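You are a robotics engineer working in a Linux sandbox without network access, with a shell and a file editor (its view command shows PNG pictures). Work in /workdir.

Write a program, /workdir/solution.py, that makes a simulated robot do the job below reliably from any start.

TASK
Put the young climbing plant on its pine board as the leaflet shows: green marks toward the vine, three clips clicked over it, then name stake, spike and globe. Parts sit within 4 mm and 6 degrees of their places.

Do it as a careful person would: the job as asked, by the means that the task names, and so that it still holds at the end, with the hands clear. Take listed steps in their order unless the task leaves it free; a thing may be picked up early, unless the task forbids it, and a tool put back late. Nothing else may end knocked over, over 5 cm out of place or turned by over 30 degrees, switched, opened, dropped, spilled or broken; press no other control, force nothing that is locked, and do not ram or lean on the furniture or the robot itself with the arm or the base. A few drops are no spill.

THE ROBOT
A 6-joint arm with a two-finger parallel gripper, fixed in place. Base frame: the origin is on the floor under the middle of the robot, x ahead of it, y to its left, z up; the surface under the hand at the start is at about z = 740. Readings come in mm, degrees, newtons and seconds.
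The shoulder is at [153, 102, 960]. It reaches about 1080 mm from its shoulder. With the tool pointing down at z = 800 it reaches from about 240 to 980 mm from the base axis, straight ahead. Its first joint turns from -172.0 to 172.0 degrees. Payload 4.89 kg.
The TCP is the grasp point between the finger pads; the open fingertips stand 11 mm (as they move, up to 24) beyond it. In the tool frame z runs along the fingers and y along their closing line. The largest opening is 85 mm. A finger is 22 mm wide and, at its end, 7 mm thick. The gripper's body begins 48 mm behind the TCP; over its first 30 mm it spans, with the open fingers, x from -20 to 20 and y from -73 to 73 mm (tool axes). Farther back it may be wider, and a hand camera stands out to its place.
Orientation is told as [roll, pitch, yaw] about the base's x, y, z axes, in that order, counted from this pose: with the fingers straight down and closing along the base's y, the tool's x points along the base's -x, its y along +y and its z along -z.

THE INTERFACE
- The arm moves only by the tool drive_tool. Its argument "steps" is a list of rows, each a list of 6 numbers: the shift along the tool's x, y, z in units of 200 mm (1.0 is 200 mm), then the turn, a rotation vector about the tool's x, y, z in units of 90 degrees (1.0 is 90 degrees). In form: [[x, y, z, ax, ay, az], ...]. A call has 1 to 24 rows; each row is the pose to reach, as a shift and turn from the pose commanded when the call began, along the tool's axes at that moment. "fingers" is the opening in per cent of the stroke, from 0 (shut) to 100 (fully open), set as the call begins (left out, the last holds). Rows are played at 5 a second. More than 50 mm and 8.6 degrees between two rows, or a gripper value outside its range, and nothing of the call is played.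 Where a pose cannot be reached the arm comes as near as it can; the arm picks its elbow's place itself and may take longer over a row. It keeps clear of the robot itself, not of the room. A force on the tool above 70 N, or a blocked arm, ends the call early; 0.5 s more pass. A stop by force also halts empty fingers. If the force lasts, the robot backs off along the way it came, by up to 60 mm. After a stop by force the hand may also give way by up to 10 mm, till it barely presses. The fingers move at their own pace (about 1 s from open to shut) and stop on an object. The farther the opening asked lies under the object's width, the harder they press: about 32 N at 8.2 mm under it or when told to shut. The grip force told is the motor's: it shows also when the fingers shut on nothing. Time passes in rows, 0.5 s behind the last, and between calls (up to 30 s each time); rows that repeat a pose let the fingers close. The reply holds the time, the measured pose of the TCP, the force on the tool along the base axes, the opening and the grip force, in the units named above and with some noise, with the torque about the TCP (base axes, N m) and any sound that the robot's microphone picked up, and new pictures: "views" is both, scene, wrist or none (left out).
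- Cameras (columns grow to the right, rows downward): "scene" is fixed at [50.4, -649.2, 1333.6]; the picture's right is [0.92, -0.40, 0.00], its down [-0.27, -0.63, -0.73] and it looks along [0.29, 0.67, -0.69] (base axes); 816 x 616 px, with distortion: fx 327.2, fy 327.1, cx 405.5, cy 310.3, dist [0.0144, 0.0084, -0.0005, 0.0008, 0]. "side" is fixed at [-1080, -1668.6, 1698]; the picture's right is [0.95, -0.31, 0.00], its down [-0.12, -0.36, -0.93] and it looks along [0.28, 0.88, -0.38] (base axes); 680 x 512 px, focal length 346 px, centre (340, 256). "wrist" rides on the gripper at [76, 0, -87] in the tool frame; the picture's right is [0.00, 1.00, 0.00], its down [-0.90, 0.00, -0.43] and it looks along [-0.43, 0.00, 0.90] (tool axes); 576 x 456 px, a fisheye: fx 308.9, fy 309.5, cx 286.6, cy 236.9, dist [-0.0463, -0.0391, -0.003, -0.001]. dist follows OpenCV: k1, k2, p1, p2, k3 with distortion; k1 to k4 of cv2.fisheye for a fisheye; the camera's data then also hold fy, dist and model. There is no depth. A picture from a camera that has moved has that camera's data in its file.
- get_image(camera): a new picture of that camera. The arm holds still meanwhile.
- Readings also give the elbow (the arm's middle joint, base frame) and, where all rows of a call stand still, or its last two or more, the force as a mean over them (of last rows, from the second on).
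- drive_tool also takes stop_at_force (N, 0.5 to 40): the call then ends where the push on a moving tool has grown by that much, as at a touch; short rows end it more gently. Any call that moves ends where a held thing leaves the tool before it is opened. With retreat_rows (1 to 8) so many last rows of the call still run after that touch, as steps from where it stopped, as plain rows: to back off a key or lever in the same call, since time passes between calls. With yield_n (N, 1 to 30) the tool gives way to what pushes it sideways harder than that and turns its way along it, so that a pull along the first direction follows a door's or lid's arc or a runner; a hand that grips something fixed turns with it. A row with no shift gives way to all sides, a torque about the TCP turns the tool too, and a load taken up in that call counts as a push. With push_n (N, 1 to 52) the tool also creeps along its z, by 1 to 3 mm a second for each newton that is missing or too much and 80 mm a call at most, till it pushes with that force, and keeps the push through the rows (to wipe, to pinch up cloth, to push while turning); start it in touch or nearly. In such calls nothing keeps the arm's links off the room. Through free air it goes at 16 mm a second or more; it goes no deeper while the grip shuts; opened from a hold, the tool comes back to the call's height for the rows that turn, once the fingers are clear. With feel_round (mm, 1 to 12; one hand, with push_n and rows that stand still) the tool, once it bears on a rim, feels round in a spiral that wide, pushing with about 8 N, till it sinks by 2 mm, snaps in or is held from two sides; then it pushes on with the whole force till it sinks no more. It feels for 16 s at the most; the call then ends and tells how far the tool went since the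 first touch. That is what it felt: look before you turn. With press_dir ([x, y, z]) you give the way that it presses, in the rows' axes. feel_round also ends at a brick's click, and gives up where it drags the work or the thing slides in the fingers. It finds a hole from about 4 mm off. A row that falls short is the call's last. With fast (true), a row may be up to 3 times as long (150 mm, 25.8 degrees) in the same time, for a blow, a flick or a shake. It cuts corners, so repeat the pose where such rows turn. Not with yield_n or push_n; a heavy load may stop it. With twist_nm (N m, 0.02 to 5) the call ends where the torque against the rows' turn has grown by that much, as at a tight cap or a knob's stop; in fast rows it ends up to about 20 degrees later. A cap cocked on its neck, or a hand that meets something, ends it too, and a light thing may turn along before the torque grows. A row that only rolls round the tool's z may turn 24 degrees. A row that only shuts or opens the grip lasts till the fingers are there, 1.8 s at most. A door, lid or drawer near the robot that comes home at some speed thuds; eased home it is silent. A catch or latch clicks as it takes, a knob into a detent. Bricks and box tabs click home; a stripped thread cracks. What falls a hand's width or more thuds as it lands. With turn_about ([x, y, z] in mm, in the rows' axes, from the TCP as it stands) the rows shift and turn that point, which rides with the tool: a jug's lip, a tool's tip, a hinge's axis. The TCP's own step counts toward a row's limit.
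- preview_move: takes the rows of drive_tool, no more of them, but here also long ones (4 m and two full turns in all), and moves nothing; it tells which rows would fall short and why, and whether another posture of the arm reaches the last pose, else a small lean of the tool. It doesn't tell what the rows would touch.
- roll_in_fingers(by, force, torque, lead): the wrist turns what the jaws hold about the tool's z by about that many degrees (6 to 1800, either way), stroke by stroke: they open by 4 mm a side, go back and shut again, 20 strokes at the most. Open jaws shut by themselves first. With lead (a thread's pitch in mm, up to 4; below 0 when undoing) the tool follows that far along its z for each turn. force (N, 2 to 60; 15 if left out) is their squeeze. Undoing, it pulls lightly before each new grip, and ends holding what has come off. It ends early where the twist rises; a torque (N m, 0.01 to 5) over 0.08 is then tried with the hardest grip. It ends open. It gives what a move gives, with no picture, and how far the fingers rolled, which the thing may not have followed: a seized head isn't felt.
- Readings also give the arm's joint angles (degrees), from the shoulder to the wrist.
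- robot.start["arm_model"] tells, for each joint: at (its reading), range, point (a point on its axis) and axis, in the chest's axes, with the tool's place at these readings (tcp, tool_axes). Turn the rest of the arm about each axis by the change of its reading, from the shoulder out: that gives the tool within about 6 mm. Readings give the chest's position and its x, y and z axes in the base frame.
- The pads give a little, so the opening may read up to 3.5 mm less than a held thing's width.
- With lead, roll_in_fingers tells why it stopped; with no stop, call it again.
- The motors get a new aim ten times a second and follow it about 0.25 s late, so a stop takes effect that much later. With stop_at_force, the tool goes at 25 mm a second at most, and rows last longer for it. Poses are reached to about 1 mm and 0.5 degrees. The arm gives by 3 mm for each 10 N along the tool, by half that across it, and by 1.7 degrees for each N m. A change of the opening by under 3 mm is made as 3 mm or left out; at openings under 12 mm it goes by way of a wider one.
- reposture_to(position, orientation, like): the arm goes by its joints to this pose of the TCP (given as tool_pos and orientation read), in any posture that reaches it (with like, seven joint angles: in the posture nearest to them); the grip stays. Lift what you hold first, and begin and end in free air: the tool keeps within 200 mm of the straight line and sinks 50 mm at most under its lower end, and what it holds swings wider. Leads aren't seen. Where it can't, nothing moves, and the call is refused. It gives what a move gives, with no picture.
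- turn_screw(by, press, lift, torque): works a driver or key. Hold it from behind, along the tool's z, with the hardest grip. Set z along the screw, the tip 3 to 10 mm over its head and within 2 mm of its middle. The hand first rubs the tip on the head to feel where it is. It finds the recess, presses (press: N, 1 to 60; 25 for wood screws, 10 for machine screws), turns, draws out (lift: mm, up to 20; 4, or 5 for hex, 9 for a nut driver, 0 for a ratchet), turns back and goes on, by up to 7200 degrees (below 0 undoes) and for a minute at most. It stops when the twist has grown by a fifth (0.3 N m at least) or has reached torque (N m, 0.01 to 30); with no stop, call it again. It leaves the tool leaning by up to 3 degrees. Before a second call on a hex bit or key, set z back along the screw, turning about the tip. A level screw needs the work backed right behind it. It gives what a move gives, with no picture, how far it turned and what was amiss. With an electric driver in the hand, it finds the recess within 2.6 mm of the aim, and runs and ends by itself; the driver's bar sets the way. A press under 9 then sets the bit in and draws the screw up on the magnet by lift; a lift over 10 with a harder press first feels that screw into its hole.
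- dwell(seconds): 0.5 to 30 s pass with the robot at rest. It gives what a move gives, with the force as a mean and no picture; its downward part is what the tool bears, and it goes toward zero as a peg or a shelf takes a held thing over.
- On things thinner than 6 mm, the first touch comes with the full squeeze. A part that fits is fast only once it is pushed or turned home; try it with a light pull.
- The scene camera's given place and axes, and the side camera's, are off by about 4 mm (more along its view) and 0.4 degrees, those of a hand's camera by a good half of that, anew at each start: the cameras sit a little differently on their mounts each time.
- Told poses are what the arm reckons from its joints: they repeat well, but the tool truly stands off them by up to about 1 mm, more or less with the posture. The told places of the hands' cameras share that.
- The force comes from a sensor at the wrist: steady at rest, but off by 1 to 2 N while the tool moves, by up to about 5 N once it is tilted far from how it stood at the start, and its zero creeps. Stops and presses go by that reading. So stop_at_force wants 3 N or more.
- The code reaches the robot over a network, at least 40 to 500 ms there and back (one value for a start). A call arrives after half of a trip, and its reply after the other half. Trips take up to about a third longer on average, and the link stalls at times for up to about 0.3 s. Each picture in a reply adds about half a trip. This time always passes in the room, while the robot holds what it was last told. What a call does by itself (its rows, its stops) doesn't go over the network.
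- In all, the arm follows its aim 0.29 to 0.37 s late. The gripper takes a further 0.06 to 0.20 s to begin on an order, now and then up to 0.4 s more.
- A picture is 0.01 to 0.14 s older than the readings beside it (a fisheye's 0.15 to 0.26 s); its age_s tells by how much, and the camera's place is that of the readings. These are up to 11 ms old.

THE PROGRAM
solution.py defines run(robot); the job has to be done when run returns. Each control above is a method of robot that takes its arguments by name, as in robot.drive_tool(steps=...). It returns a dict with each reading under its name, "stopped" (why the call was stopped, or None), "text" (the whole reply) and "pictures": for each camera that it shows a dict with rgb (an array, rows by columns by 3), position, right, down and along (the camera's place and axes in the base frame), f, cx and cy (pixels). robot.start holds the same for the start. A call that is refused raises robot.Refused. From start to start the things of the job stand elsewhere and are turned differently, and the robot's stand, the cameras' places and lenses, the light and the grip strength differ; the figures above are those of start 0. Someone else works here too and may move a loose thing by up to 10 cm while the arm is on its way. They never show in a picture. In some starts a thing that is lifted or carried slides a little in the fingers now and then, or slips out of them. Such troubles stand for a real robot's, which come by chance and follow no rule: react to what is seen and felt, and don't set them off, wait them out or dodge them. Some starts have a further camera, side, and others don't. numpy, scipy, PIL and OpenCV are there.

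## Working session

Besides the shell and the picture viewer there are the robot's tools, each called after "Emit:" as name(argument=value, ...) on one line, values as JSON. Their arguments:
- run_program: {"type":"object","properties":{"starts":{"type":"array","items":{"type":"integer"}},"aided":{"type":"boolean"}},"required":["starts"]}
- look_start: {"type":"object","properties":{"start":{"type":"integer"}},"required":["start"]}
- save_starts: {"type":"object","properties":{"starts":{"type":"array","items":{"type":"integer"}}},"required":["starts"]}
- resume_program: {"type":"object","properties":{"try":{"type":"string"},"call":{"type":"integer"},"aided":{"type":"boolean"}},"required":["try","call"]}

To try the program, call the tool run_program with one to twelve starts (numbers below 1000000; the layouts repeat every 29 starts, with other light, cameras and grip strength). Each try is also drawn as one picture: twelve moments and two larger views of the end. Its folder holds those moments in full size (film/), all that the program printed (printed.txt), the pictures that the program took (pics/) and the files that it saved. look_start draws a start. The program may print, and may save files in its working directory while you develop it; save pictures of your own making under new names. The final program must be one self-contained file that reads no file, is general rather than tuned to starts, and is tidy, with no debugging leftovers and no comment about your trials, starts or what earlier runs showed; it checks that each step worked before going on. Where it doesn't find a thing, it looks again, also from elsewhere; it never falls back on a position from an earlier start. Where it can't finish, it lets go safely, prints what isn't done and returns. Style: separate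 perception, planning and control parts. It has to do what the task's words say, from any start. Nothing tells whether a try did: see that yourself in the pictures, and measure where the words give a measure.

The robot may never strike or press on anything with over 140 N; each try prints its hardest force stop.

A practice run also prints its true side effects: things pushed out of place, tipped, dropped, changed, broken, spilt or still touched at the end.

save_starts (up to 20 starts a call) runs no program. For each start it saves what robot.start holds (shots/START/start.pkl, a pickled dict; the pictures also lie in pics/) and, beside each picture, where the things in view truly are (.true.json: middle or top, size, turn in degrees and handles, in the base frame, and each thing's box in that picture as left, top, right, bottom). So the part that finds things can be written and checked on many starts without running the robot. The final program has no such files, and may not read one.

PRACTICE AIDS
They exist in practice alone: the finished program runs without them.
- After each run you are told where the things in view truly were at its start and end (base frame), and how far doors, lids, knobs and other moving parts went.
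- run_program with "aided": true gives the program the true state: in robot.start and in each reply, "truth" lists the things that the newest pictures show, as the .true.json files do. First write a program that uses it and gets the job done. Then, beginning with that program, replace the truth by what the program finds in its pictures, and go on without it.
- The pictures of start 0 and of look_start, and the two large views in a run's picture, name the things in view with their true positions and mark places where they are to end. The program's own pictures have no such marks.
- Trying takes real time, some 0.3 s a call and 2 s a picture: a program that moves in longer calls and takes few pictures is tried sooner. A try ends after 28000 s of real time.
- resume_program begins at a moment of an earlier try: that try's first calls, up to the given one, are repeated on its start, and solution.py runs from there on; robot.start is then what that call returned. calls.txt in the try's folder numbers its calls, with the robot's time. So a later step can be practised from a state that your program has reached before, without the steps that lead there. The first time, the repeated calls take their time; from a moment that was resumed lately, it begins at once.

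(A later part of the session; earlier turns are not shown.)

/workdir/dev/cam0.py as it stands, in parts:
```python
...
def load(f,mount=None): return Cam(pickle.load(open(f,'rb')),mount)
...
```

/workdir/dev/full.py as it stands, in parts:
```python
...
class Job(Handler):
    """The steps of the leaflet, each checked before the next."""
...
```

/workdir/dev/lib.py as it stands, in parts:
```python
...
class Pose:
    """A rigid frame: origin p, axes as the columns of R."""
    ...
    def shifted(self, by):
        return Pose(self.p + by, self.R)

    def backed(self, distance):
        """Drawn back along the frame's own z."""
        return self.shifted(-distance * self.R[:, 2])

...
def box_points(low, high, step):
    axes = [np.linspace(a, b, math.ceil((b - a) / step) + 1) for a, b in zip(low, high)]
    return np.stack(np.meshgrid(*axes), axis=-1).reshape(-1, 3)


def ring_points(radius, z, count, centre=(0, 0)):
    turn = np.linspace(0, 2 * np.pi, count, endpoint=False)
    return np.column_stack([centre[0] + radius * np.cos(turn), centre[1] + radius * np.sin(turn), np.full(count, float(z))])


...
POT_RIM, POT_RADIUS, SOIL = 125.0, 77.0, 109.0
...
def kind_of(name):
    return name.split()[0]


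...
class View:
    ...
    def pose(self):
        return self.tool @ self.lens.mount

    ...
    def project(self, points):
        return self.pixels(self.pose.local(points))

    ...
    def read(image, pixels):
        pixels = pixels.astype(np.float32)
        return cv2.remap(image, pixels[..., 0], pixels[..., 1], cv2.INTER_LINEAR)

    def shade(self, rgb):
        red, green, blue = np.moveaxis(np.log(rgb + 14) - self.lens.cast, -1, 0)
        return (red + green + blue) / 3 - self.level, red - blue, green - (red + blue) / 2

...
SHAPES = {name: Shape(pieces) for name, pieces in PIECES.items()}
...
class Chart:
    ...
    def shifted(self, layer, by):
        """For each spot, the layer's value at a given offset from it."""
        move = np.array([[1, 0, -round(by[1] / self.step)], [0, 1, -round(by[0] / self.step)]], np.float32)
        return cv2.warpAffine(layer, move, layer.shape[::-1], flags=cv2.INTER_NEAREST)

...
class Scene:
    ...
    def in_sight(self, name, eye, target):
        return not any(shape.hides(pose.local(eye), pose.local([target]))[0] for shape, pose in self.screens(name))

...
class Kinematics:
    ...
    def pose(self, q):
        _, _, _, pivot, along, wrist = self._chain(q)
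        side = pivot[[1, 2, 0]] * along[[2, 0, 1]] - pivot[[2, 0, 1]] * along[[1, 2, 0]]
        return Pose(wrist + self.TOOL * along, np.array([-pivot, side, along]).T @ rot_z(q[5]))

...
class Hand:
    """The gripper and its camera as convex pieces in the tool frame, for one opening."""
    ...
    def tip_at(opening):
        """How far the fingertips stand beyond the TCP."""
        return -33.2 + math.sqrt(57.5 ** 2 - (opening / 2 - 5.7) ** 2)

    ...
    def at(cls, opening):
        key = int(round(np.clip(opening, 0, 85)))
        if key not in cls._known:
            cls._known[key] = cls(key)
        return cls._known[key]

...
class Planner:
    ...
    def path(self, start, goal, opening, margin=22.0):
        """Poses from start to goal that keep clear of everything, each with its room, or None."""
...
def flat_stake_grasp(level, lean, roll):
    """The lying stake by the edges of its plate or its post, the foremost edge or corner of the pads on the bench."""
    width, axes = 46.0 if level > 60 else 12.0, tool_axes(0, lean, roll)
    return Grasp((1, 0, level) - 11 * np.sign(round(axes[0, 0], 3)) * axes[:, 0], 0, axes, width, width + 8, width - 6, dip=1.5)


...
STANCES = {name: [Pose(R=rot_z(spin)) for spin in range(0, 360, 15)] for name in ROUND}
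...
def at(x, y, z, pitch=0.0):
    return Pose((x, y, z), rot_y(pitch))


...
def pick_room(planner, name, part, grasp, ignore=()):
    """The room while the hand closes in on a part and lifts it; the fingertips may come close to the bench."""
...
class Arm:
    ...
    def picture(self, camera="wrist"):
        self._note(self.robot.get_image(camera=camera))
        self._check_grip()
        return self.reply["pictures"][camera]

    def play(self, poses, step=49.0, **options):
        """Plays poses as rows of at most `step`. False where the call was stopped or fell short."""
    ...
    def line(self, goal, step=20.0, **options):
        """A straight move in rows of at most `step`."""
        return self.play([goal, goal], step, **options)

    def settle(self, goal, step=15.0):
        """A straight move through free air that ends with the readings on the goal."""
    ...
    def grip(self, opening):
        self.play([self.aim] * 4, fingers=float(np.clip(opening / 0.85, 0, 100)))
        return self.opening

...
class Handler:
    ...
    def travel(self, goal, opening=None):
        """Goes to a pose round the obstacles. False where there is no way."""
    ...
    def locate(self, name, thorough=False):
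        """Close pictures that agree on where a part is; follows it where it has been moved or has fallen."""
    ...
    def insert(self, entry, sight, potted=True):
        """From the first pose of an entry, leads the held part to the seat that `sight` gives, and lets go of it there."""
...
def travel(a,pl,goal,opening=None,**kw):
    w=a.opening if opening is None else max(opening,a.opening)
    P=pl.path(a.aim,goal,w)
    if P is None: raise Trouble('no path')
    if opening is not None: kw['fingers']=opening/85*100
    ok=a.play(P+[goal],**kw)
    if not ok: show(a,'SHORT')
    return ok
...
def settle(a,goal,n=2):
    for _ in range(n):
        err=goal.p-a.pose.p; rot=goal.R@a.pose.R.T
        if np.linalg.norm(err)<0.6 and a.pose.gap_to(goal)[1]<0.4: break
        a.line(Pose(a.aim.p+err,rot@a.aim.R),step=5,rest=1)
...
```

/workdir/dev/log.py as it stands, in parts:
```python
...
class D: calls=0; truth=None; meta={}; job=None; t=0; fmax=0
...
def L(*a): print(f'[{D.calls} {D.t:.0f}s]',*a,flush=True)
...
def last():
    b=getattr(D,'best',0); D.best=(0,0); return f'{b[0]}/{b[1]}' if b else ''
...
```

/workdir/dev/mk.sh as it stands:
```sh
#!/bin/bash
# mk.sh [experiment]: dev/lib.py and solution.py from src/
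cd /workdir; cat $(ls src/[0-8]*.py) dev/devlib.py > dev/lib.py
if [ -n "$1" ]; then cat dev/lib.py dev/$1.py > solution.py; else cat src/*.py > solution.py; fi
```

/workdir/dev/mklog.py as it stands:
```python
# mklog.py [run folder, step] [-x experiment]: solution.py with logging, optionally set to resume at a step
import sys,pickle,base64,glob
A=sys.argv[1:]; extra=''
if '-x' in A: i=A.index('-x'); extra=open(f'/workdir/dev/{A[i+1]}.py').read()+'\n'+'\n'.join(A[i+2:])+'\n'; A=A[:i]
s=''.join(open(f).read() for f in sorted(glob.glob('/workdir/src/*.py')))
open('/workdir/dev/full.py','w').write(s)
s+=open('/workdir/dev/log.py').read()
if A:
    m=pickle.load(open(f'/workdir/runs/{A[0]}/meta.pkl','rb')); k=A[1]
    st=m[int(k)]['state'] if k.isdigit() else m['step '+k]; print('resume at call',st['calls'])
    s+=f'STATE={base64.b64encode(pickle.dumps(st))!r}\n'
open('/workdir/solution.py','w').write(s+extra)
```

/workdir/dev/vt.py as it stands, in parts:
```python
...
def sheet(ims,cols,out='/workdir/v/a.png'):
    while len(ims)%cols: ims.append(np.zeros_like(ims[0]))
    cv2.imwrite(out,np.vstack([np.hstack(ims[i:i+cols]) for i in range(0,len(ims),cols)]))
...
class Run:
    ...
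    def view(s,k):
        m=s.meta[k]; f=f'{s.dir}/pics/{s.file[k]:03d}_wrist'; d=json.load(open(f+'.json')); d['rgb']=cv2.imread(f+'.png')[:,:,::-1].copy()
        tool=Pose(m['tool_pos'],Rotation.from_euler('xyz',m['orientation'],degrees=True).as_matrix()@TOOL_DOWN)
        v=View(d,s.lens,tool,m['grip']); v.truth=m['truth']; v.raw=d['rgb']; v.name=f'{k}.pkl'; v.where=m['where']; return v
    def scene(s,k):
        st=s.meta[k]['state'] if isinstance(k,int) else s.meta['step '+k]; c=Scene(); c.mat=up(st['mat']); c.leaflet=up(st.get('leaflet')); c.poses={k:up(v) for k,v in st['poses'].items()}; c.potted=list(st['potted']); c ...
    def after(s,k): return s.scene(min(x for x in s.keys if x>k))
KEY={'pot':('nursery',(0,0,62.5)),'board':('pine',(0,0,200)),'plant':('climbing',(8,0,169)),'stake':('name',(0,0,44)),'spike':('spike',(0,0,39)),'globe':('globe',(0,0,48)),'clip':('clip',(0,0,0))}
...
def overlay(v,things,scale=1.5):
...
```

```bash
cd /workdir; ls dev; cat > dev/e40.py <<'E'
def _run(robot):
    job=Job(robot); arm,scene=job.arm,job.scene
    def trial(label,level,lean,width,spread,shut,push,gap=None):
        job.locate('stake'); part=scene.poses['stake']
        opts=[(pick_room(job.world,'stake',part@st,g),part@st,g) for st in STANCES['stake'][::3] for g in [flat_stake_grasp(level,lean,r) for r in (0,180)]]
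        room,part,g=max(opts,key=lambda o:o[0]); L('TRIAL',label,room,part.p,part.R[2])
        level_part=Pose(part.p,part.R); tool=part@g.pose
        job.travel(tool.backed(40),spread); arm.settle(tool.backed(8))
        arm.line(tool.backed(-5),2,stop_at_force=3)
        arm.play([arm.aim]*3); L('touch',arm.pose.p[2]-Hand.tip_at(arm.opening),arm.reply['force'],'aim',arm.aim.p[2]-Hand.tip_at(arm.opening))
        if push:
            arm.play([arm.aim]*6,push_n=push); arm.aim=arm.pose; L('pushed',arm.pose.p[2]-Hand.tip_at(arm.opening),arm.reply['force'])
        if gap is not None: arm.settle(arm.pose.backed(gap))
        for w in shut:
            arm.play([arm.aim]*5,fingers=w/.85,**({'push_n':push} if push else {})); arm.aim=arm.pose
            L('shut',w,arm.opening,arm.reply['grasp_force'],arm.pose.p[2]-Hand.tip_at(arm.opening),arm.reply['force'])
        arm.line(arm.aim.backed(12),3); arm.picture()
        L('lifted',arm.opening,arm.reply['grasp_force'],[(t['centre'],t['tilt']) for t in D.truth if 'name' in t['name']])
        arm.line(arm.aim.backed(-9),3); arm.grip(spread+4); arm.line(arm.aim.backed(50),12)
    trial('plate light',74,90,46,52,[43],0)
    trial('plate push',74,90,46,52,[43],3)
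    trial('post light',47,90,12,20,[9],0)
    trial('post push',47,90,12,20,[9],3)
    trial('post push hard',47,90,12,20,[8],8)
    trial('plate corner',72,70,46,52,[43],3)
    trial('post corner',50,70,12,20,[9],3)
E
python3 dev/mklog.py 054_start23 364 -x e40
```

```text
base.py
cal1.py
cam0.py
carve.py
carved.npz
col.py
devlib.py
e1.py
e10.py
e11.py
e12.py
e13.py
e14.py
e15.py
e16.py
e17.py
e18.py
e19.py
e2.py
e20.py
e21.py
e22.py
e3.py
e4.py
e40.py
e41.py
e5.py
e6.py
e7.py
e8.py
e9.py
ed.py
fake.py
fake2.py
full.py
g3.py
jumps.py
lg.sh
lib.py
log.py
ls.py
ls2.py
m.py
meas.py
meas2.py
meas3.py
meas4.py
mk.sh
mklog.py
mount0.npy
mounts.pkl
none.py
pairs.pkl
pinch.py
pinch2.py
pinch3.py
pp.py
slip.py
t1.py
t10.py
t11.py
t12.py
t13.py
t14.py
t15.py
t16.py
t17.py
t2.py
t20.py
t21.py
t22.py
t23.py
t24.py
t25.py
t26.py
t27.py
t28.py
t29.py
t3.py
t30.py
t31.py
t32.py
t33.py
t34.py
t35.py
t36.py
t37.py
t38.py
t39.py
t4.py
t40.py
t41.py
t5.py
t6.py
t7.py
t8.py
t9.py
vt.py
ws.py
resume at call 364
```

Emit:
resume_program(try="054_start23", call=364, aided=true)

```text
start 23: the program ran to its end; ended at 896 s after 130 calls; force stops 0; side effects: none; picture: runs/055_start23/film.png
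truly, at the start (base frame, mm): filled nursery pot middle [732.0, 11.0, 811.0], turned -45.0 degrees; notched pine board middle [474.0, 49.0, 767.0], turned 45.0 degrees; young climbing plant middle [550.0, 182.0, 918.0], turned -45.0 degrees; white name stake middle [882.0, -334.0, 797.0], turned -45.0 degrees; clay watering spike middle [804.0, -83.0, 788.0], turned -58.0 degrees; blue watering globe middle [1016.0, -268.0, 797.0], turned -52.0 degrees; green vine clip middle [831.0, -234.0, 756.0], turned -68.0 degrees; green vine clip middle [630.0, -123.0, 756.0], turned -66.0 degrees; green vine clip middle [801.0, -316.0, 756.0], turned -116.0 degrees
truly, at the end (base frame, mm): filled nursery pot middle [734.0, 11.0, 811.0], turned 0.0 degrees; notched pine board middle [733.0, 41.0, 979.0], turned 0.0 degrees; young climbing plant middle [733.0, 3.0, 980.0], turned 0.0 degrees; white name stake middle [650.0, -105.0, 750.0], turned -70.0 degrees; clay watering spike middle [843.0, -67.0, 760.0], turned -72.0 degrees; blue watering globe middle [1016.0, -268.0, 797.0], turned -52.0 degrees; green vine clip middle [733.0, 28.0, 994.0], turned 0.0 degrees; green vine clip middle [733.0, 28.0, 1064.0], turned 0.0 degrees; green vine clip middle [733.0, 28.0, 924.0], turned -180.0 degrees; staking kit board middle [700.0, -21.0, 761.0], turned -45.0 degrees
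885s] touch 750.7803044320715 [-0.7, 0.6, -0.6] aim 750.7803044320715
[488 887s]  move trial F [-1.   0.9  4.5] w 20.0 g 0.1 p [647.0, -107.0, 774.8] 
[488 887s] pushed 750.6610080311834 [-1.0, 0.9, 4.5]
[489 889s]  move trial F [-0.3 -1.9  2.1] w 11.9 g 8.9 p [647.1, -106.9, 774.9] 
[489 889s] shut 9 11.9 8.9 750.6005434808293 [-0.3, -1.9, 2.1]
[490 890s]  move line<trial F [ 0.2  0.1 -1. ] w 11.9 g 8.3 p [643.7, -107.3, 785.2] 
[491 890s] lifted 11.9 8.3 [([647.0, -106.0, 760.0], 90)]
[493 894s]  move grip<trial F [-0.3  0.2 -0.9] w 24.0 g 0.0 p [646.7, -106.2, 776.9] 
[494 896s] END cpu 9
```

```bash
cd /workdir; grep -E "TRIAL|touch|pushed|shut|lifted" runs/055_start23/printed.txt | cut -c1-170
```

```text
[368 687s] TRIAL plate light 34.65875099359708 [693.9 -95.9 748.3] [-1. -0.  0.]
[375 698s] touch 749.0214959300652 [-0.1, 0.4, 0.1] aim 749.0214959300652
[376 700s] shut 43 44.0 3.8 750.1587268917375 [-0.3, 0.0, 5.2]
[378 701s] lifted 42.9 0.0 [([652.0, -111.0, 750.0], 90)]
[385 711s] TRIAL plate push 32.12611345452985 [693.  -92.7 748.1] [-1. -0.  0.]
[392 722s] touch 749.1214959300652 [0.2, 0.4, 0.5] aim 749.0214959300652
[393 724s] pushed 748.7784959257468 [-1.2, 0.9, 5.0]
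[394 725s] shut 43 44.3 3.1 750.103289571881 [0.0, 0.1, 4.0]
[396 726s] lifted 43.2 0.0 [([651.0, -108.0, 750.0], 90)]
[403 736s] TRIAL post light -inf [692.9 -91.9 748. ] [-1. -0.  0.]
[412 758s] touch 753.2499564080375 [-0.5, -1.4, -0.4] aim 753.1499564080375
[413 760s] shut 9 9.7 0.1 753.1062829519607 [0.4, -0.5, 0.3]
[415 762s] lifted 9.7 0.0 [([651.0, -107.0, 750.0], 90)]
[423 778s] TRIAL post push 11.376575877254002 [692.7 -92.1 748.4] [-1. -0.  0.]
[430 789s] touch 748.9924088798002 [-0.4, 0.6, 0.4] aim 748.9924088798002
[431 791s] pushed 748.9924088798002 [-0.3, 0.8, 3.1]
[432 792s] shut 9 11.9 0.0 751.0005434808293 [0.2, -0.3, 1.7]
[434 794s] lifted 8.9 0.0 [([651.0, -107.0, 750.0], 90)]
[441 804s] TRIAL post push hard -inf [692.4 -91.7 748.1] [-1. -0.  0.]
[450 826s] touch 751.7924088798002 [-0.5, -0.8, 1.5] aim 751.3924088798002
[451 828s] pushed 748.7924088798002 [-1.8, -0.6, 7.4]
[452 830s] shut 8 9.2 6.2 750.1105227019762 [0.0, -2.2, 10.6]
[454 832s] lifted 7.3 0.2 [([651.0, -107.0, 750.0], 90)]
[462 849s] TRIAL plate corner 42.888889922258066 [691.7 -90.1 748.1] [-1. -0.  0.]
[469 859s] touch 750.9784959257469 [-0.7, 0.6, 0.0] aim 750.8784959257468
[470 861s] pushed 751.0784959257469 [-0.9, 1.2, 2.8]
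[471 863s] shut 43 45.9 8.9 751.1484959185256 [-0.7, -1.3, 3.8]
[473 865s] lifted 45.9 7.5 [([647.0, -107.0, 760.0], 90)]
[480 874s] TRIAL post corner 28.680625995115435 [691.5 -90.3 748.2] [-1. -0.  0.]
[487 885s] touch 750.7803044320715 [-0.7, 0.6, -0.6] aim 750.7803044320715
[488 887s] pushed 750.6610080311834 [-1.0, 0.9, 4.5]
[489 889s] shut 9 11.9 8.9 750.6005434808293 [-0.3, -1.9, 2.1]
[491 890s] lifted 11.9 8.3 [([647.0, -106.0, 760.0], 90)]
```

```bash
cd /workdir; cat > dev/e40.py <<'E'
def _run(robot):
    job=Job(robot); arm,scene=job.arm,job.scene
    def trial(label,level,lean,width,spread,shut,push,dip=0):
        job.locate('stake'); part=scene.poses['stake']
        opts=[(pick_room(job.world,'stake',part@st,g),part@st,g) for st in STANCES['stake'][::3] for g in [flat_stake_grasp(level,lean,r) for r in (0,180)]]
        room,part,g=max(opts,key=lambda o:o[0]); L('TRIAL',label,room,part.p,part.R[2])
        if room<0: return
        tool=part@g.pose
        job.travel(tool.backed(40),spread); arm.settle(tool.backed(8))
        arm.line(tool.backed(-dip),2,stop_at_force=4)
        low=lambda: round(float(arm.pose(Hand.at(arm.opening).pad_corners)[:,2].min()),1)
        L('touch',low(),arm.reply['force'])
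        if push:
            arm.play([arm.aim]*6,push_n=push); arm.aim=arm.pose; L('pushed',low(),arm.reply['force'])
        for w in shut:
            arm.play([arm.aim]*5,fingers=w/.85,**({'push_n':push} if push else {})); arm.aim=arm.pose
            L('shut',w,arm.opening,arm.reply['grasp_force'],low(),arm.reply['force'])
        base=arm.aim
        arm.line(base.shifted(70*Z),10); arm.play([arm.aim]*10); arm.picture()
        L('lifted',arm.opening,arm.reply['grasp_force'],[(t['centre'],t['tilt']) for t in D.truth if 'name' in t['name']])
        arm.line(base.shifted(4*Z),10); arm.grip(spread+4); arm.line(arm.aim.backed(50),12)
    trial('55 plain',72,55,46,52,[41],0,1.5)
    trial('55 push',72,55,46,52,[41],3)
    trial('45 plain',72,45,46,52,[41],0,1.5)
    trial('70 plain hard',72,70,46,52,[38],0,1.5)
    trial('78 push',72,78,46,52,[41],3)
    trial('60 push hard',66,60,46,52,[37],4)
    trial('post 60 push hard',50,60,12,20,[0],4)
    trial('115 push',74,115,46,52,[41],3)
E
python3 dev/mklog.py 054_start23 364 -x e40
```

```text
resume at call 364
```

Emit:
resume_program(try="054_start23", call=364, aided=true)

```text
start 23: the program ran to its end; ended at 862 s after 104 calls; force stops 0; side effects: none; picture: runs/056_start23/film.png
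truly, at the start (base frame, mm): filled nursery pot middle [732.0, 11.0, 811.0], turned -45.0 degrees; notched pine board middle [474.0, 49.0, 767.0], turned 45.0 degrees; young climbing plant middle [550.0, 182.0, 918.0], turned -45.0 degrees; white name stake middle [882.0, -334.0, 797.0], turned -45.0 degrees; clay watering spike middle [804.0, -83.0, 788.0], turned -58.0 degrees; blue watering globe middle [1016.0, -268.0, 797.0], turned -52.0 degrees; green vine clip middle [831.0, -234.0, 756.0], turned -68.0 degrees; green vine clip middle [630.0, -123.0, 756.0], turned -66.0 degrees; green vine clip middle [801.0, -316.0, 756.0], turned -116.0 degrees
truly, at the end (base frame, mm): filled nursery pot middle [734.0, 11.0, 811.0], turned 0.0 degrees; notched pine board middle [733.0, 41.0, 979.0], turned 0.0 degrees; young climbing plant middle [733.0, 2.0, 980.0], turned 0.0 degrees; white name stake middle [655.0, -113.0, 750.0], turned -68.0 degrees; clay watering spike middle [843.0, -68.0, 760.0], turned -72.0 degrees; blue watering globe middle [1016.0, -268.0, 797.0], turned -52.0 degrees; green vine clip middle [733.0, 28.0, 994.0], turned 0.0 degrees; green vine clip middle [733.0, 28.0, 1064.0], turned 0.0 degrees; green vine clip middle [733.0, 28.0, 924.0], turned -180.0 degrees; staking kit board middle [700.0, -21.0, 761.0], turned -45.0 degrees
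, 90)]
[459 852s]  move grip<trial F [-0.6  0.  -0.9] w 56.4 g 0.0 p [634.9, -121.0, 774.4] 
[462 855s] track stake ok 1.0/174 e[ 2.  -0.3 -2.7] y-17.4 t89/90 look_closely<locate
[464 857s] track stake ok 0.97/177 e[ 0.7  0.  -1.1] y-37.9 t89/90 look_closely<locate
[464 857s] TRIAL post 60 push hard -inf [696.3 -96.1 748.1] [-1. -0.  0.]
[466 860s] track stake ok 1.0/173 e[ 1.6 -0.2 -2.6] y-3.0 t89/90 look_closely<locate
[468 862s] track stake ok 0.92/178 e[ 0.7  0.1 -1.3] y-40.1 t89/90 look_closely<locate
[468 862s] TRIAL 115 push -inf [696.3 -96.  748. ] [-1. -0.  0.]
[468 862s] END cpu 10
```

```bash
cd /workdir; grep -E "TRIAL|touch|pushed|shut|lifted" runs/056_start23/printed.txt | cut -c1-170
```

```text
[368 687s] TRIAL 55 plain -inf [694.2 -95.8 747.7] [-1. -0.  0.]
[372 692s] TRIAL 55 push 44.15104608217523 [693.9 -95.7 748.3] [-1. -0.  0.]
[379 710s] touch 748.7 [-1.2, 0.7, -1.2]
[380 711s] pushed 748.4 [-1.1, 0.3, 1.7]
[381 714s] shut 41 45.9 17.4 748.4 [-1.2, 0.3, 4.4]
[384 718s] lifted 45.9 15.5 [([653.0, -112.0, 818.0], 90)]
[392 734s] TRIAL 45 plain 38.801767326141196 [694.2 -95.6 748.3] [-1. -0.  0.]
[399 752s] touch 748.4 [-0.8, -0.1, 0.0]
[400 754s] shut 41 45.9 17.4 748.4 [-1.0, -1.7, 0.8]
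[403 758s] lifted 45.9 17.0 [([655.0, -112.0, 819.0], 90)]
[411 775s] TRIAL 70 plain hard 46.20133476902886 [695.7 -96.1 748.4] [-1. -0.  0.]
[417 784s] touch 748.4 [0.0, 0.0, -0.2]
[418 786s] shut 38 45.9 28.7 748.7 [-0.1, 0.4, 1.8]
[421 792s] lifted 45.9 29.3 [([655.0, -112.0, 819.0], 90)]
[428 801s] TRIAL 78 push 38.202566732922435 [695.7 -96.2 748. ] [-1. -0.  0.]
[434 810s] touch 748.6 [-0.1, 0.2, -0.5]
[435 812s] pushed 748.4 [-1.5, 0.2, 2.6]
[436 814s] shut 41 45.9 14.2 748.6 [-0.7, 1.3, 4.4]
[439 819s] lifted 45.9 14.1 [([655.0, -113.0, 819.0], 90)]
[446 829s] TRIAL 60 push hard 51.21546965896084 [695.5 -96.2 748.3] [-1. -0.  0.]
[452 838s] touch 749.1 [-0.8, -0.5, -0.4]
[453 840s] pushed 748.3 [-1.1, 0.7, 3.0]
[454 842s] shut 37 45.9 28.1 748.6 [-1.3, 1.1, 3.8]
[457 847s] lifted 45.9 27.1 [([656.0, -113.0, 817.0], 90)]
[464 857s] TRIAL post 60 push hard -inf [696.3 -96.1 748.1] [-1. -0.  0.]
[468 862s] TRIAL 115 push -inf [696.3 -96.  748. ] [-1. -0.  0.]
```

```bash
cd /workdir; dev/mk.sh; cat > v/t20.py <<'E'
import sys; sys.path.insert(0,'/workdir/dev')
from vt import *
r=Run(sys.argv[1]); name=sys.argv[2]; ims=[]
for k in map(int,sys.argv[3:]):
    v=r.view(k); s=r.after(k)
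    im=overlay(v,[(SHAPES[kind_of(name)],s.poses[name])] if name in s.poses else [],1.0)
    for t in v.truth or []:
        if KEY[kind_of(name)][0] in t['name']: cv2.circle(im,tuple(v.project(np.array([t['centre']],float))[0].astype(int).tolist()),14,(0,255,255),1)
    ims.append(im)
sheet(ims,min(3,len(ims)))
E
python3 - <<'E'
import pickle
m=pickle.load(open('/workdir/runs/054_start21/meta.pkl','rb')); print([k for k in m if isinstance(k,int) and 420<k<470])
E
python3 v/t20.py 054_start21 stake 428 430 432 434 436 438
```

```text
[423, 428, 430, 432, 434, 436, 438, 440, 442, 444, 446, 448, 450, 452, 454, 456, 458, 460, 462, 465, 468]
```

View /workdir/v/a.png

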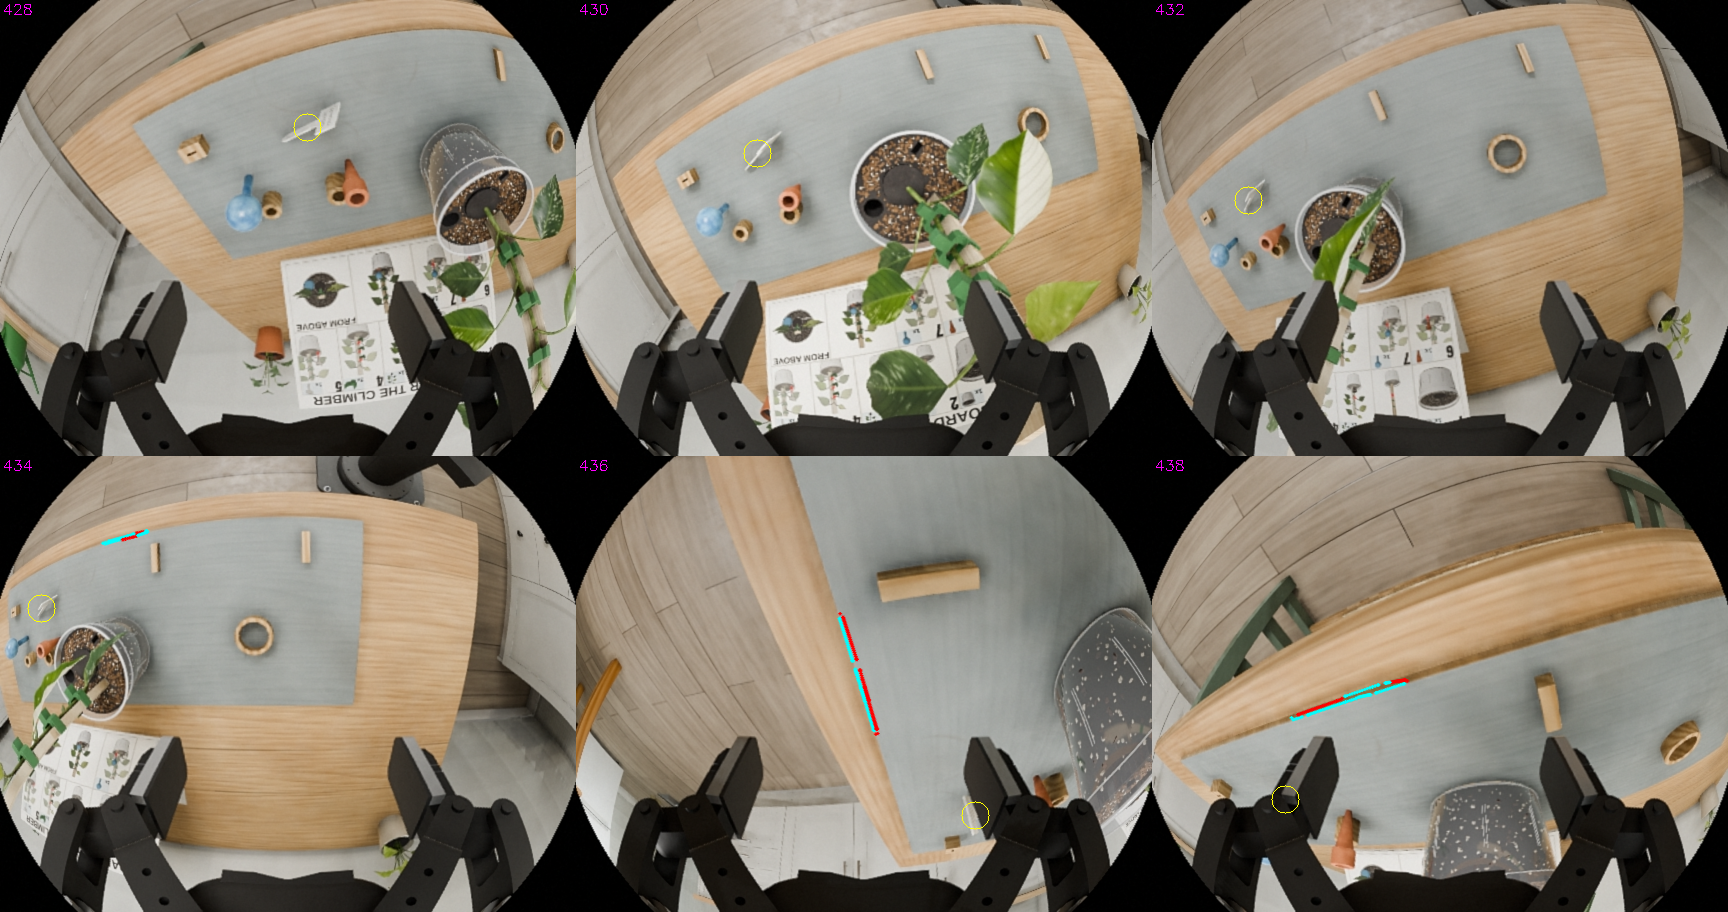

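```bash
cd /workdir; cat > v/t21.py <<'E'
import sys,pickle,glob,numpy as np
m=pickle.load(open(glob.glob(f'/workdir/runs/{sys.argv[1]}*')[0]+'/meta.pkl','rb')); last={}
for k in [k for k in m if isinstance(k,int)]:
    for t in m[k]['truth'] or []:
        if any(w in t['name'] for w in sys.argv[2:]):
            if t['name'] not in last or np.linalg.norm(np.subtract(last[t['name']],t['centre']))>2.5: print(k,m[k]['where'],t['name'],t['centre'],t['tilt'],t['yaw']); last[t['name']]=t['centre']
E
python3 v/t21.py 054_start21 spike globe name; python3 v/t21.py 054_start24 spike globe name; python3 v/t21.py 054_start23 spike globe; python3 v/t21.py 054_start22 spike globe
```

```text
3 find_bench white name stake [977.0, -430.0, 797.0] 3 -45.0
3 find_bench clay watering spike [919.0, -228.0, 788.0] 0 32.0
3 find_bench blue watering globe [1004.0, -341.0, 797.0] 0 119.0
423 pick<pick<take<seat white name stake [962.0, -429.0, 871.0] 9 -46.0
428 look_at<survey<search<locate white name stake [888.0, -307.0, 766.0] 72 -24.0
619 pick<pick<take<seat clay watering spike [919.0, -228.0, 863.0] 0 32.0
624 look_at<survey<search<locate clay watering spike [850.0, -147.0, 898.0] 0 75.0
3 find_bench white name stake [852.0, -378.0, 797.0] 3 -43.0
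3 find_bench clay watering spike [782.0, -402.0, 788.0] 0 -88.0
3 find_bench blue watering globe [862.0, -225.0, 797.0] 0 -31.0
396 pick<pick<take<seat white name stake [845.0, -385.0, 871.0] 7 -44.0
401 look_at<survey<search<locate white name stake [733.0, -114.0, 766.0] 72 22.0
499 pick<pick<take<seat clay watering spike [783.0, -402.0, 848.0] 1 -88.0
504 look_at<survey<search<locate clay watering spike [790.0, -440.0, 751.0] 79 -151.0
529 pick<pick<make_room<take clay watering spike [791.0, -439.0, 812.0] 79 -151.0
531 insert<set_aside<make_room<take clay watering spike [824.0, -169.0, 866.0] 1 -126.0
535 insert<set_aside<make_room<take clay watering spike [822.0, -170.0, 835.0] 1 -126.0
544 look_at<look_closely<locate<take clay watering spike [826.0, -173.0, 788.0] 6 -127.0
554 pick<pick<take<seat clay watering spike [826.0, -173.0, 863.0] 6 -127.0
556 insert<seat clay watering spike [766.0, -75.0, 926.0] 1 -47.0
563 insert<seat clay watering spike [763.0, -40.0, 904.0] 1 -47.0
571 sits<seat clay watering spike [763.0, -41.0, 856.0] 6 -47.0
3 find_bench clay watering spike [804.0, -83.0, 788.0] 0 -58.0
3 find_bench blue watering globe [1016.0, -268.0, 797.0] 0 -52.0
225 look_at<survey<search<locate clay watering spike [843.0, -68.0, 760.0] 79 -72.0
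639 look_at<survey<search<locate clay watering spike [816.0, -43.0, 760.0] 79 136.0
702 pick<pick<take<seat blue watering globe [1016.0, -270.0, 857.0] 0 -51.0
704 insert<seat blue watering globe [800.0, -87.0, 883.0] 1 33.0
711 insert<seat blue watering globe [813.0, -53.0, 850.0] 13 32.0
723 insert<seat blue watering globe [814.0, -50.0, 850.0] 14 32.0
731 insert<seat blue watering globe [811.0, -56.0, 849.0] 14 31.0
739 insert<seat blue watering globe [809.0, -51.0, 849.0] 13 31.0
749 insert<seat blue watering globe [815.0, -53.0, 849.0] 14 32.0
757 insert<seat blue watering globe [814.0, -47.0, 849.0] 14 31.0
770 look_at<look_closely<locate<recover blue watering globe [813.0, -66.0, 923.0] 28 95.0
772 look_at<look_closely<locate<recover blue watering globe [660.0, -67.0, 926.0] 28 13.0
774 insert<seat blue watering globe [806.0, -86.0, 881.0] 1 39.0
781 insert<seat blue watering globe [814.0, -52.0, 850.0] 14 38.0
811 insert<seat blue watering globe [813.0, -56.0, 850.0] 14 39.0
821 insert<seat blue watering globe [811.0, -53.0, 850.0] 14 38.0
831 insert<seat blue watering globe [816.0, -54.0, 850.0] 14 38.0
839 insert<seat blue watering globe [815.0, -48.0, 851.0] 14 38.0
850 look_at<look_closely<locate<recover blue watering globe [794.0, -72.0, 926.0] 28 83.0
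852 look_at<look_closely<locate<recover blue watering globe [660.0, -65.0, 927.0] 28 13.0
854 insert<seat blue watering globe [805.0, -88.0, 882.0] 2 39.0
861 insert<seat blue watering globe [815.0, -52.0, 850.0] 14 38.0
891 insert<seat blue watering globe [812.0, -56.0, 851.0] 14 38.0
901 insert<seat blue watering globe [810.0, -54.0, 851.0] 13 37.0
911 insert<seat blue watering globe [816.0, -55.0, 851.0] 13 37.0
921 insert<seat blue watering globe [815.0, -48.0, 850.0] 14 37.0
932 insert<set_aside<stand_clear blue watering globe [933.0, -200.0, 872.0] 2 -51.0
936 insert<set_aside<stand_clear blue watering globe [933.0, -202.0, 844.0] 3 -51.0
948 insert<set_aside<stand_clear blue watering globe [936.0, -202.0, 844.0] 3 -51.0
954 insert<set_aside<stand_clear blue watering globe [931.0, -202.0, 844.0] 3 -51.0
960 insert<set_aside<stand_clear blue watering globe [934.0, -199.0, 844.0] 3 -51.0
966 insert<set_aside<stand_clear blue watering globe [933.0, -205.0, 844.0] 3 -51.0
972 insert<set_aside<stand_clear blue watering globe [938.0, -203.0, 844.0] 3 -51.0
980 insert<set_aside<stand_clear blue watering globe [933.0, -202.0, 871.0] 3 -51.0
984 insert<set_aside<stand_clear blue watering globe [932.0, -202.0, 845.0] 3 -51.0
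995 insert<set_aside<stand_clear blue watering globe [936.0, -203.0, 844.0] 3 -51.0
1001 insert<set_aside<stand_clear blue watering globe [931.0, -201.0, 844.0] 3 -51.0
1006 insert<set_aside<stand_clear blue watering globe [934.0, -199.0, 844.0] 3 -51.0
1012 insert<set_aside<stand_clear blue watering globe [933.0, -204.0, 844.0] 3 -51.0
1018 insert<set_aside<stand_clear blue watering globe [938.0, -203.0, 844.0] 3 -51.0
3 find_bench clay watering spike [562.0, -284.0, 788.0] 0 -175.0
3 find_bench blue watering globe [605.0, -417.0, 797.0] 0 -125.0
474 look_at<survey<search<locate clay watering spike [563.0, -286.0, 781.0] 42 -176.0
499 pick<pick<take<seat clay watering spike [563.0, -286.0, 855.0] 42 -176.0
501 insert<seat clay watering spike [652.0, -166.0, 926.0] 2 -163.0
508 insert<seat clay watering spike [672.0, -137.0, 904.0] 2 -162.0
516 sits<seat clay watering spike [670.0, -138.0, 843.0] 0 -160.0
550 pick<pick<take<seat blue watering globe [605.0, -418.0, 857.0] 1 -125.0
552 insert<seat blue watering globe [645.0, -178.0, 966.0] 1 -23.0
557 insert<seat blue watering globe [664.0, -148.0, 934.0] 13 -24.0
566 sits<seat blue watering globe [670.0, -139.0, 892.0] 0 -24.0
```

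```bash
cd /workdir; python3 - <<'E'
import pickle
m=pickle.load(open('/workdir/runs/054_start21/meta.pkl','rb')); print([k for k in m if isinstance(k,int) and 615<k<640])
E
python3 v/t20.py 054_start21 spike 624 626 628 633 635 637
```

```text
[619, 624, 626, 628, 630, 632, 634, 637, 639]Traceback (most recent call last):
  File "/workdir/v/t20.py", line 5, in <module>
    v=r.view(k); s=r.after(k)
  File "/workdir/dev/vt.py", line 54, in view
    m=s.meta[k]; f=f'{s.dir}/pics/{s.file[k]:03d}_wrist'; d=json.load(open(f+'.json')); d['rgb']=cv2.imread(f+'.png')[:,:,::-1].copy()
      ~~~~~~^^^
KeyError: 633
```

View /workdir/v/a.png

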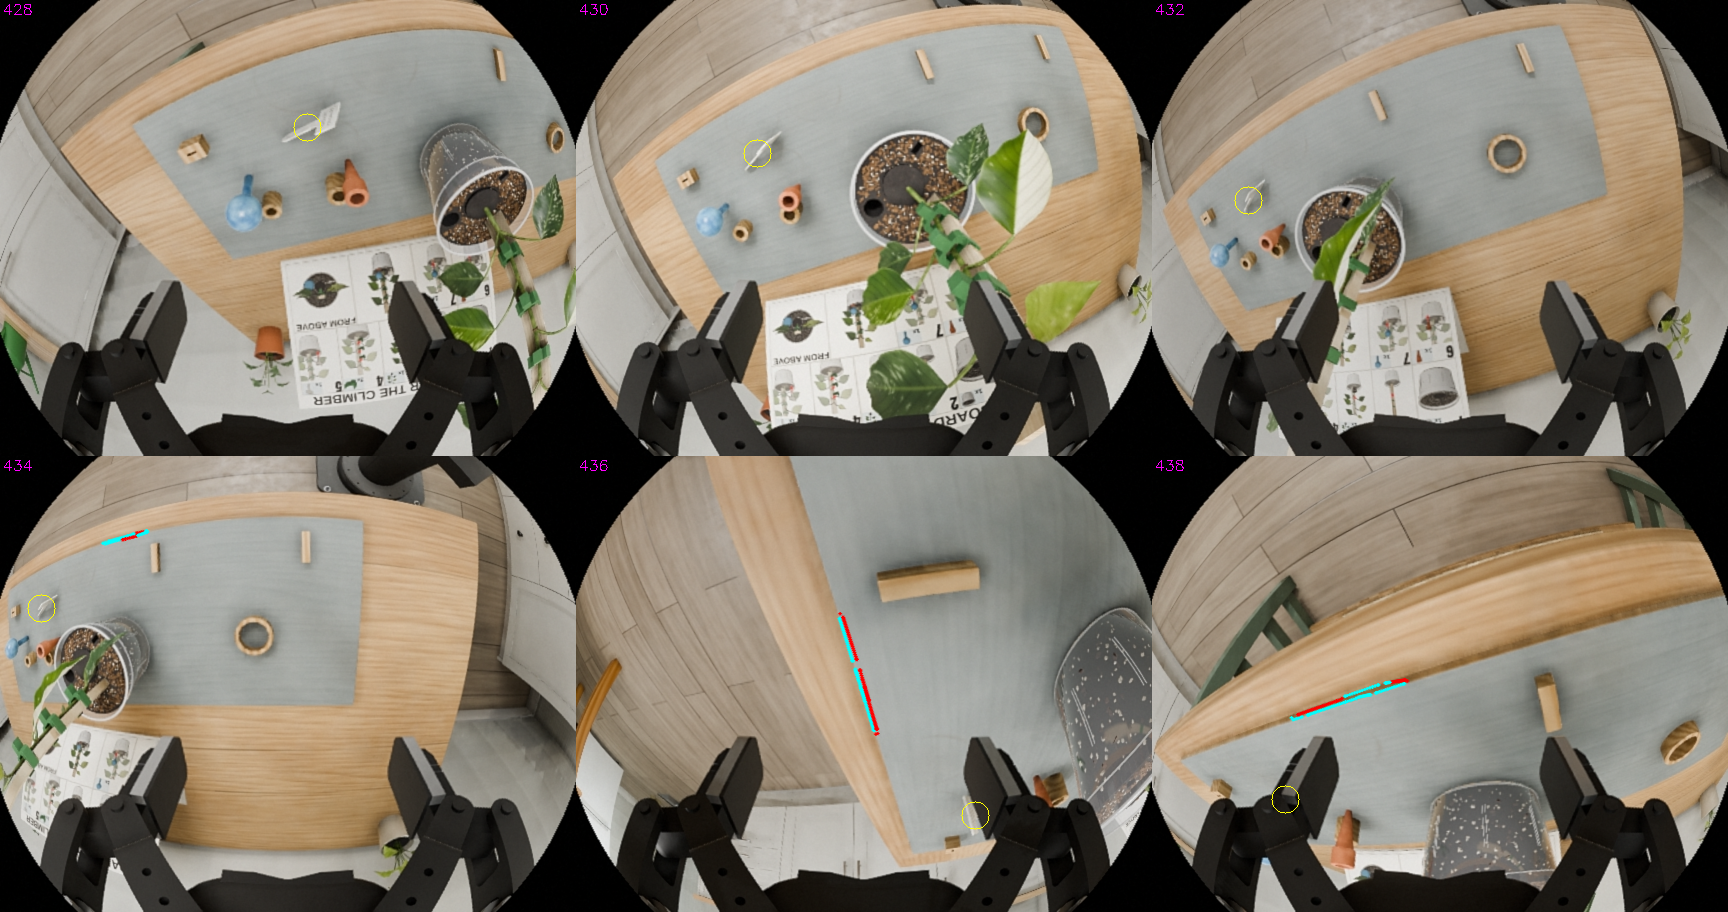

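```bash
cd /workdir; python3 v/t20.py 054_start21 spike 624 626 628 632 634 637 && python3 -c "
import cv2; im=cv2.imread('v/a.png'); cv2.imwrite('v/a.png',cv2.resize(im,None,fx=.8,fy=.8,interpolation=cv2.INTER_AREA))"
```

```text
(no output)
```

View /workdir/v/a.png

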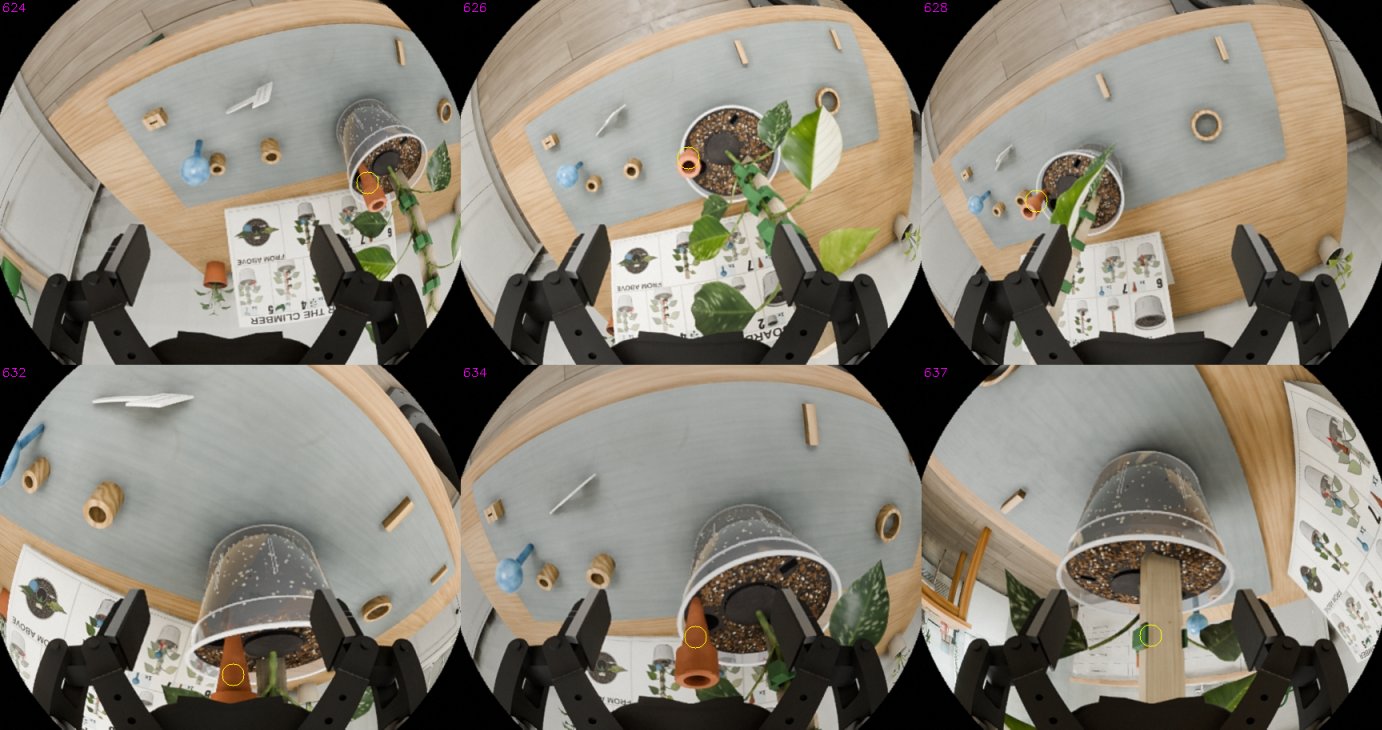

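```bash
cd /workdir; cat > v/t22.py <<'E'
import sys; sys.path.insert(0,'/workdir/dev')
from vt import *
for d in sorted(glob.glob('/workdir/runs/05[234]_*')):
    r=Run(d.split('/')[-1]); out={}
    for k in r.keys[1:-1]:
        w=r.meta[k]['where']
        if not w.startswith('look_at<survey<find_bench') and not w.startswith('look_at<look_closely'): continue
        s=r.scene('pot') if 'find_bench' in w else r.after(k)
        if 'spike' not in s.poses or 'spike' in s.potted: continue
        v=r.view(k)
        for nm,P in (('spike',s.poses['spike'](np.array([(0,0,z) for z in range(15,60,4)]))),('soil',s.poses['pot'](np.vstack([ring_points(62,SOIL,30)]))),('bench',s.mat(box_points((-200,-300,-9),(-175,300,-9),25)))):
            px=v.project(P); ok=(v.read(v.open_area,px[None])[0]>.9)&np.array([s.in_sight('spike' if nm=='spike' else 'pot',v.pose.p,p) for p in P])
            if nm=='spike' and np.linalg.norm(v.pose.p-P[0])>560: continue
            if ok.sum()>4: out.setdefault(nm,[]).append(np.array(v.shade(v.read(cv2.GaussianBlur(v.rgb,(0,0),1.0),px[None])[0][ok])).T)
        if len(out.get('spike',[]))>7: break
    print(d[-11:],*[f"{nm} w{np.percentile(a[:,1],[10,50,90])} r{np.percentile(0.1*a[:,1]-a[:,2],[10,50,90])}" for nm,a in ((nm,np.vstack(a)) for nm,a in out.items()) if nm!='bench'], 'bench r',np.percentile((lambda a:0.1*a[:,1]-a[:,2])(np.vstack(out['bench'])),90).round(2))
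E
python3 v/t22.py
```

```text
/052_start1 soil w[0.1  0.34 0.51] r[0.02 0.05 0.06] spike w[0.38 0.62 0.84] r[0.11 0.13 0.15] bench r 0.04
052_start10 soil w[0.1  0.36 0.51] r[0.02 0.04 0.05] spike w[0.47 0.55 0.71] r[0.12 0.12 0.13] bench r 0.04
052_start11 soil w[0.16 0.43 0.58] r[0.04 0.05 0.06] spike w[0.6  1.04 1.25] r[0.1  0.13 0.14] bench r 0.04
052_start12 soil w[0.19 0.45 0.61] r[0.04 0.05 0.05] spike w[0.83 1.13 1.32] r[0.08 0.1  0.13] bench r 0.04
/052_start3 soil w[0.14 0.42 0.55] r[0.03 0.04 0.05] spike w[0.37 0.94 1.3 ] r[0.07 0.11 0.13] bench r 0.04
/052_start4 soil w[0.13 0.45 0.61] r[0.04 0.05 0.06] spike w[0.76 1.3  1.76] r[-0.04  0.09  0.14] bench r 0.04
/052_start7 soil w[0.26 0.48 0.64] r[0.04 0.05 0.06] spike w[0.4 1.1 1.5] r[0.03 0.11 0.14] bench r 0.04
/052_start9 soil w[0.16 0.44 0.62] r[0.04 0.06 0.07] spike w[0.86 1.33 1.6 ] r[0.03 0.1  0.14] bench r 0.04
053_start13 soil w[0.2  0.48 0.63] r[0.04 0.05 0.06] spike w[0.62 1.23 1.54] r[0.01 0.09 0.12] bench r 0.02
053_start14 soil w[0.2  0.45 0.61] r[0.03 0.04 0.05] spike w[0.3  0.48 0.57] r[0.11 0.13 0.14] bench r 0.04
053_start15 soil w[0.13 0.44 0.58] r[0.03 0.05 0.06] spike w[0.63 1.01 1.18] r[0.11 0.13 0.14] bench r 0.04
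053_start16 soil w[0.12 0.44 0.6 ] r[0.04 0.05 0.06] spike w[0.59 0.96 1.08] r[0.12 0.13 0.15] bench r 0.04
053_start17 soil w[0.12 0.45 0.6 ] r[0.04 0.05 0.06] spike w[0.83 1.11 1.21] r[0.12 0.13 0.14] bench r 0.04
053_start18 soil w[0.13 0.43 0.6 ] r[0.04 0.06 0.07] spike w[0.7  1.08 1.25] r[0.11 0.13 0.14] bench r 0.04
053_start19 soil w[0.1  0.41 0.57] r[0.04 0.05 0.06] spike w[0.64 1.01 1.09] r[0.13 0.14 0.15] bench r 0.04
053_start20 soil w[0.18 0.47 0.62] r[0.04 0.05 0.06] spike w[0.4  0.62 1.63] r[-0.01  0.13  0.34] bench r 0.04
054_start21 soil w[0.16 0.44 0.59] r[0.03 0.05 0.05] spike w[0.67 1.04 1.19] r[0.11 0.12 0.14] bench r 0.04
054_start22 soil w[0.17 0.46 0.6 ] r[0.04 0.05 0.06] spike w[0.61 0.95 1.13] r[0.13 0.14 0.14] bench r 0.04
054_start23 soil w[0.14 0.43 0.59] r[0.03 0.05 0.06] spike w[0.53 0.68 0.99] r[0.12 0.14 0.15] bench r 0.04
054_start24 soil w[0.08 0.39 0.55] r[0.02 0.04 0.05] spike w[0.31 0.63 0.98] r[0.11 0.13 0.14] bench r 0.04
```

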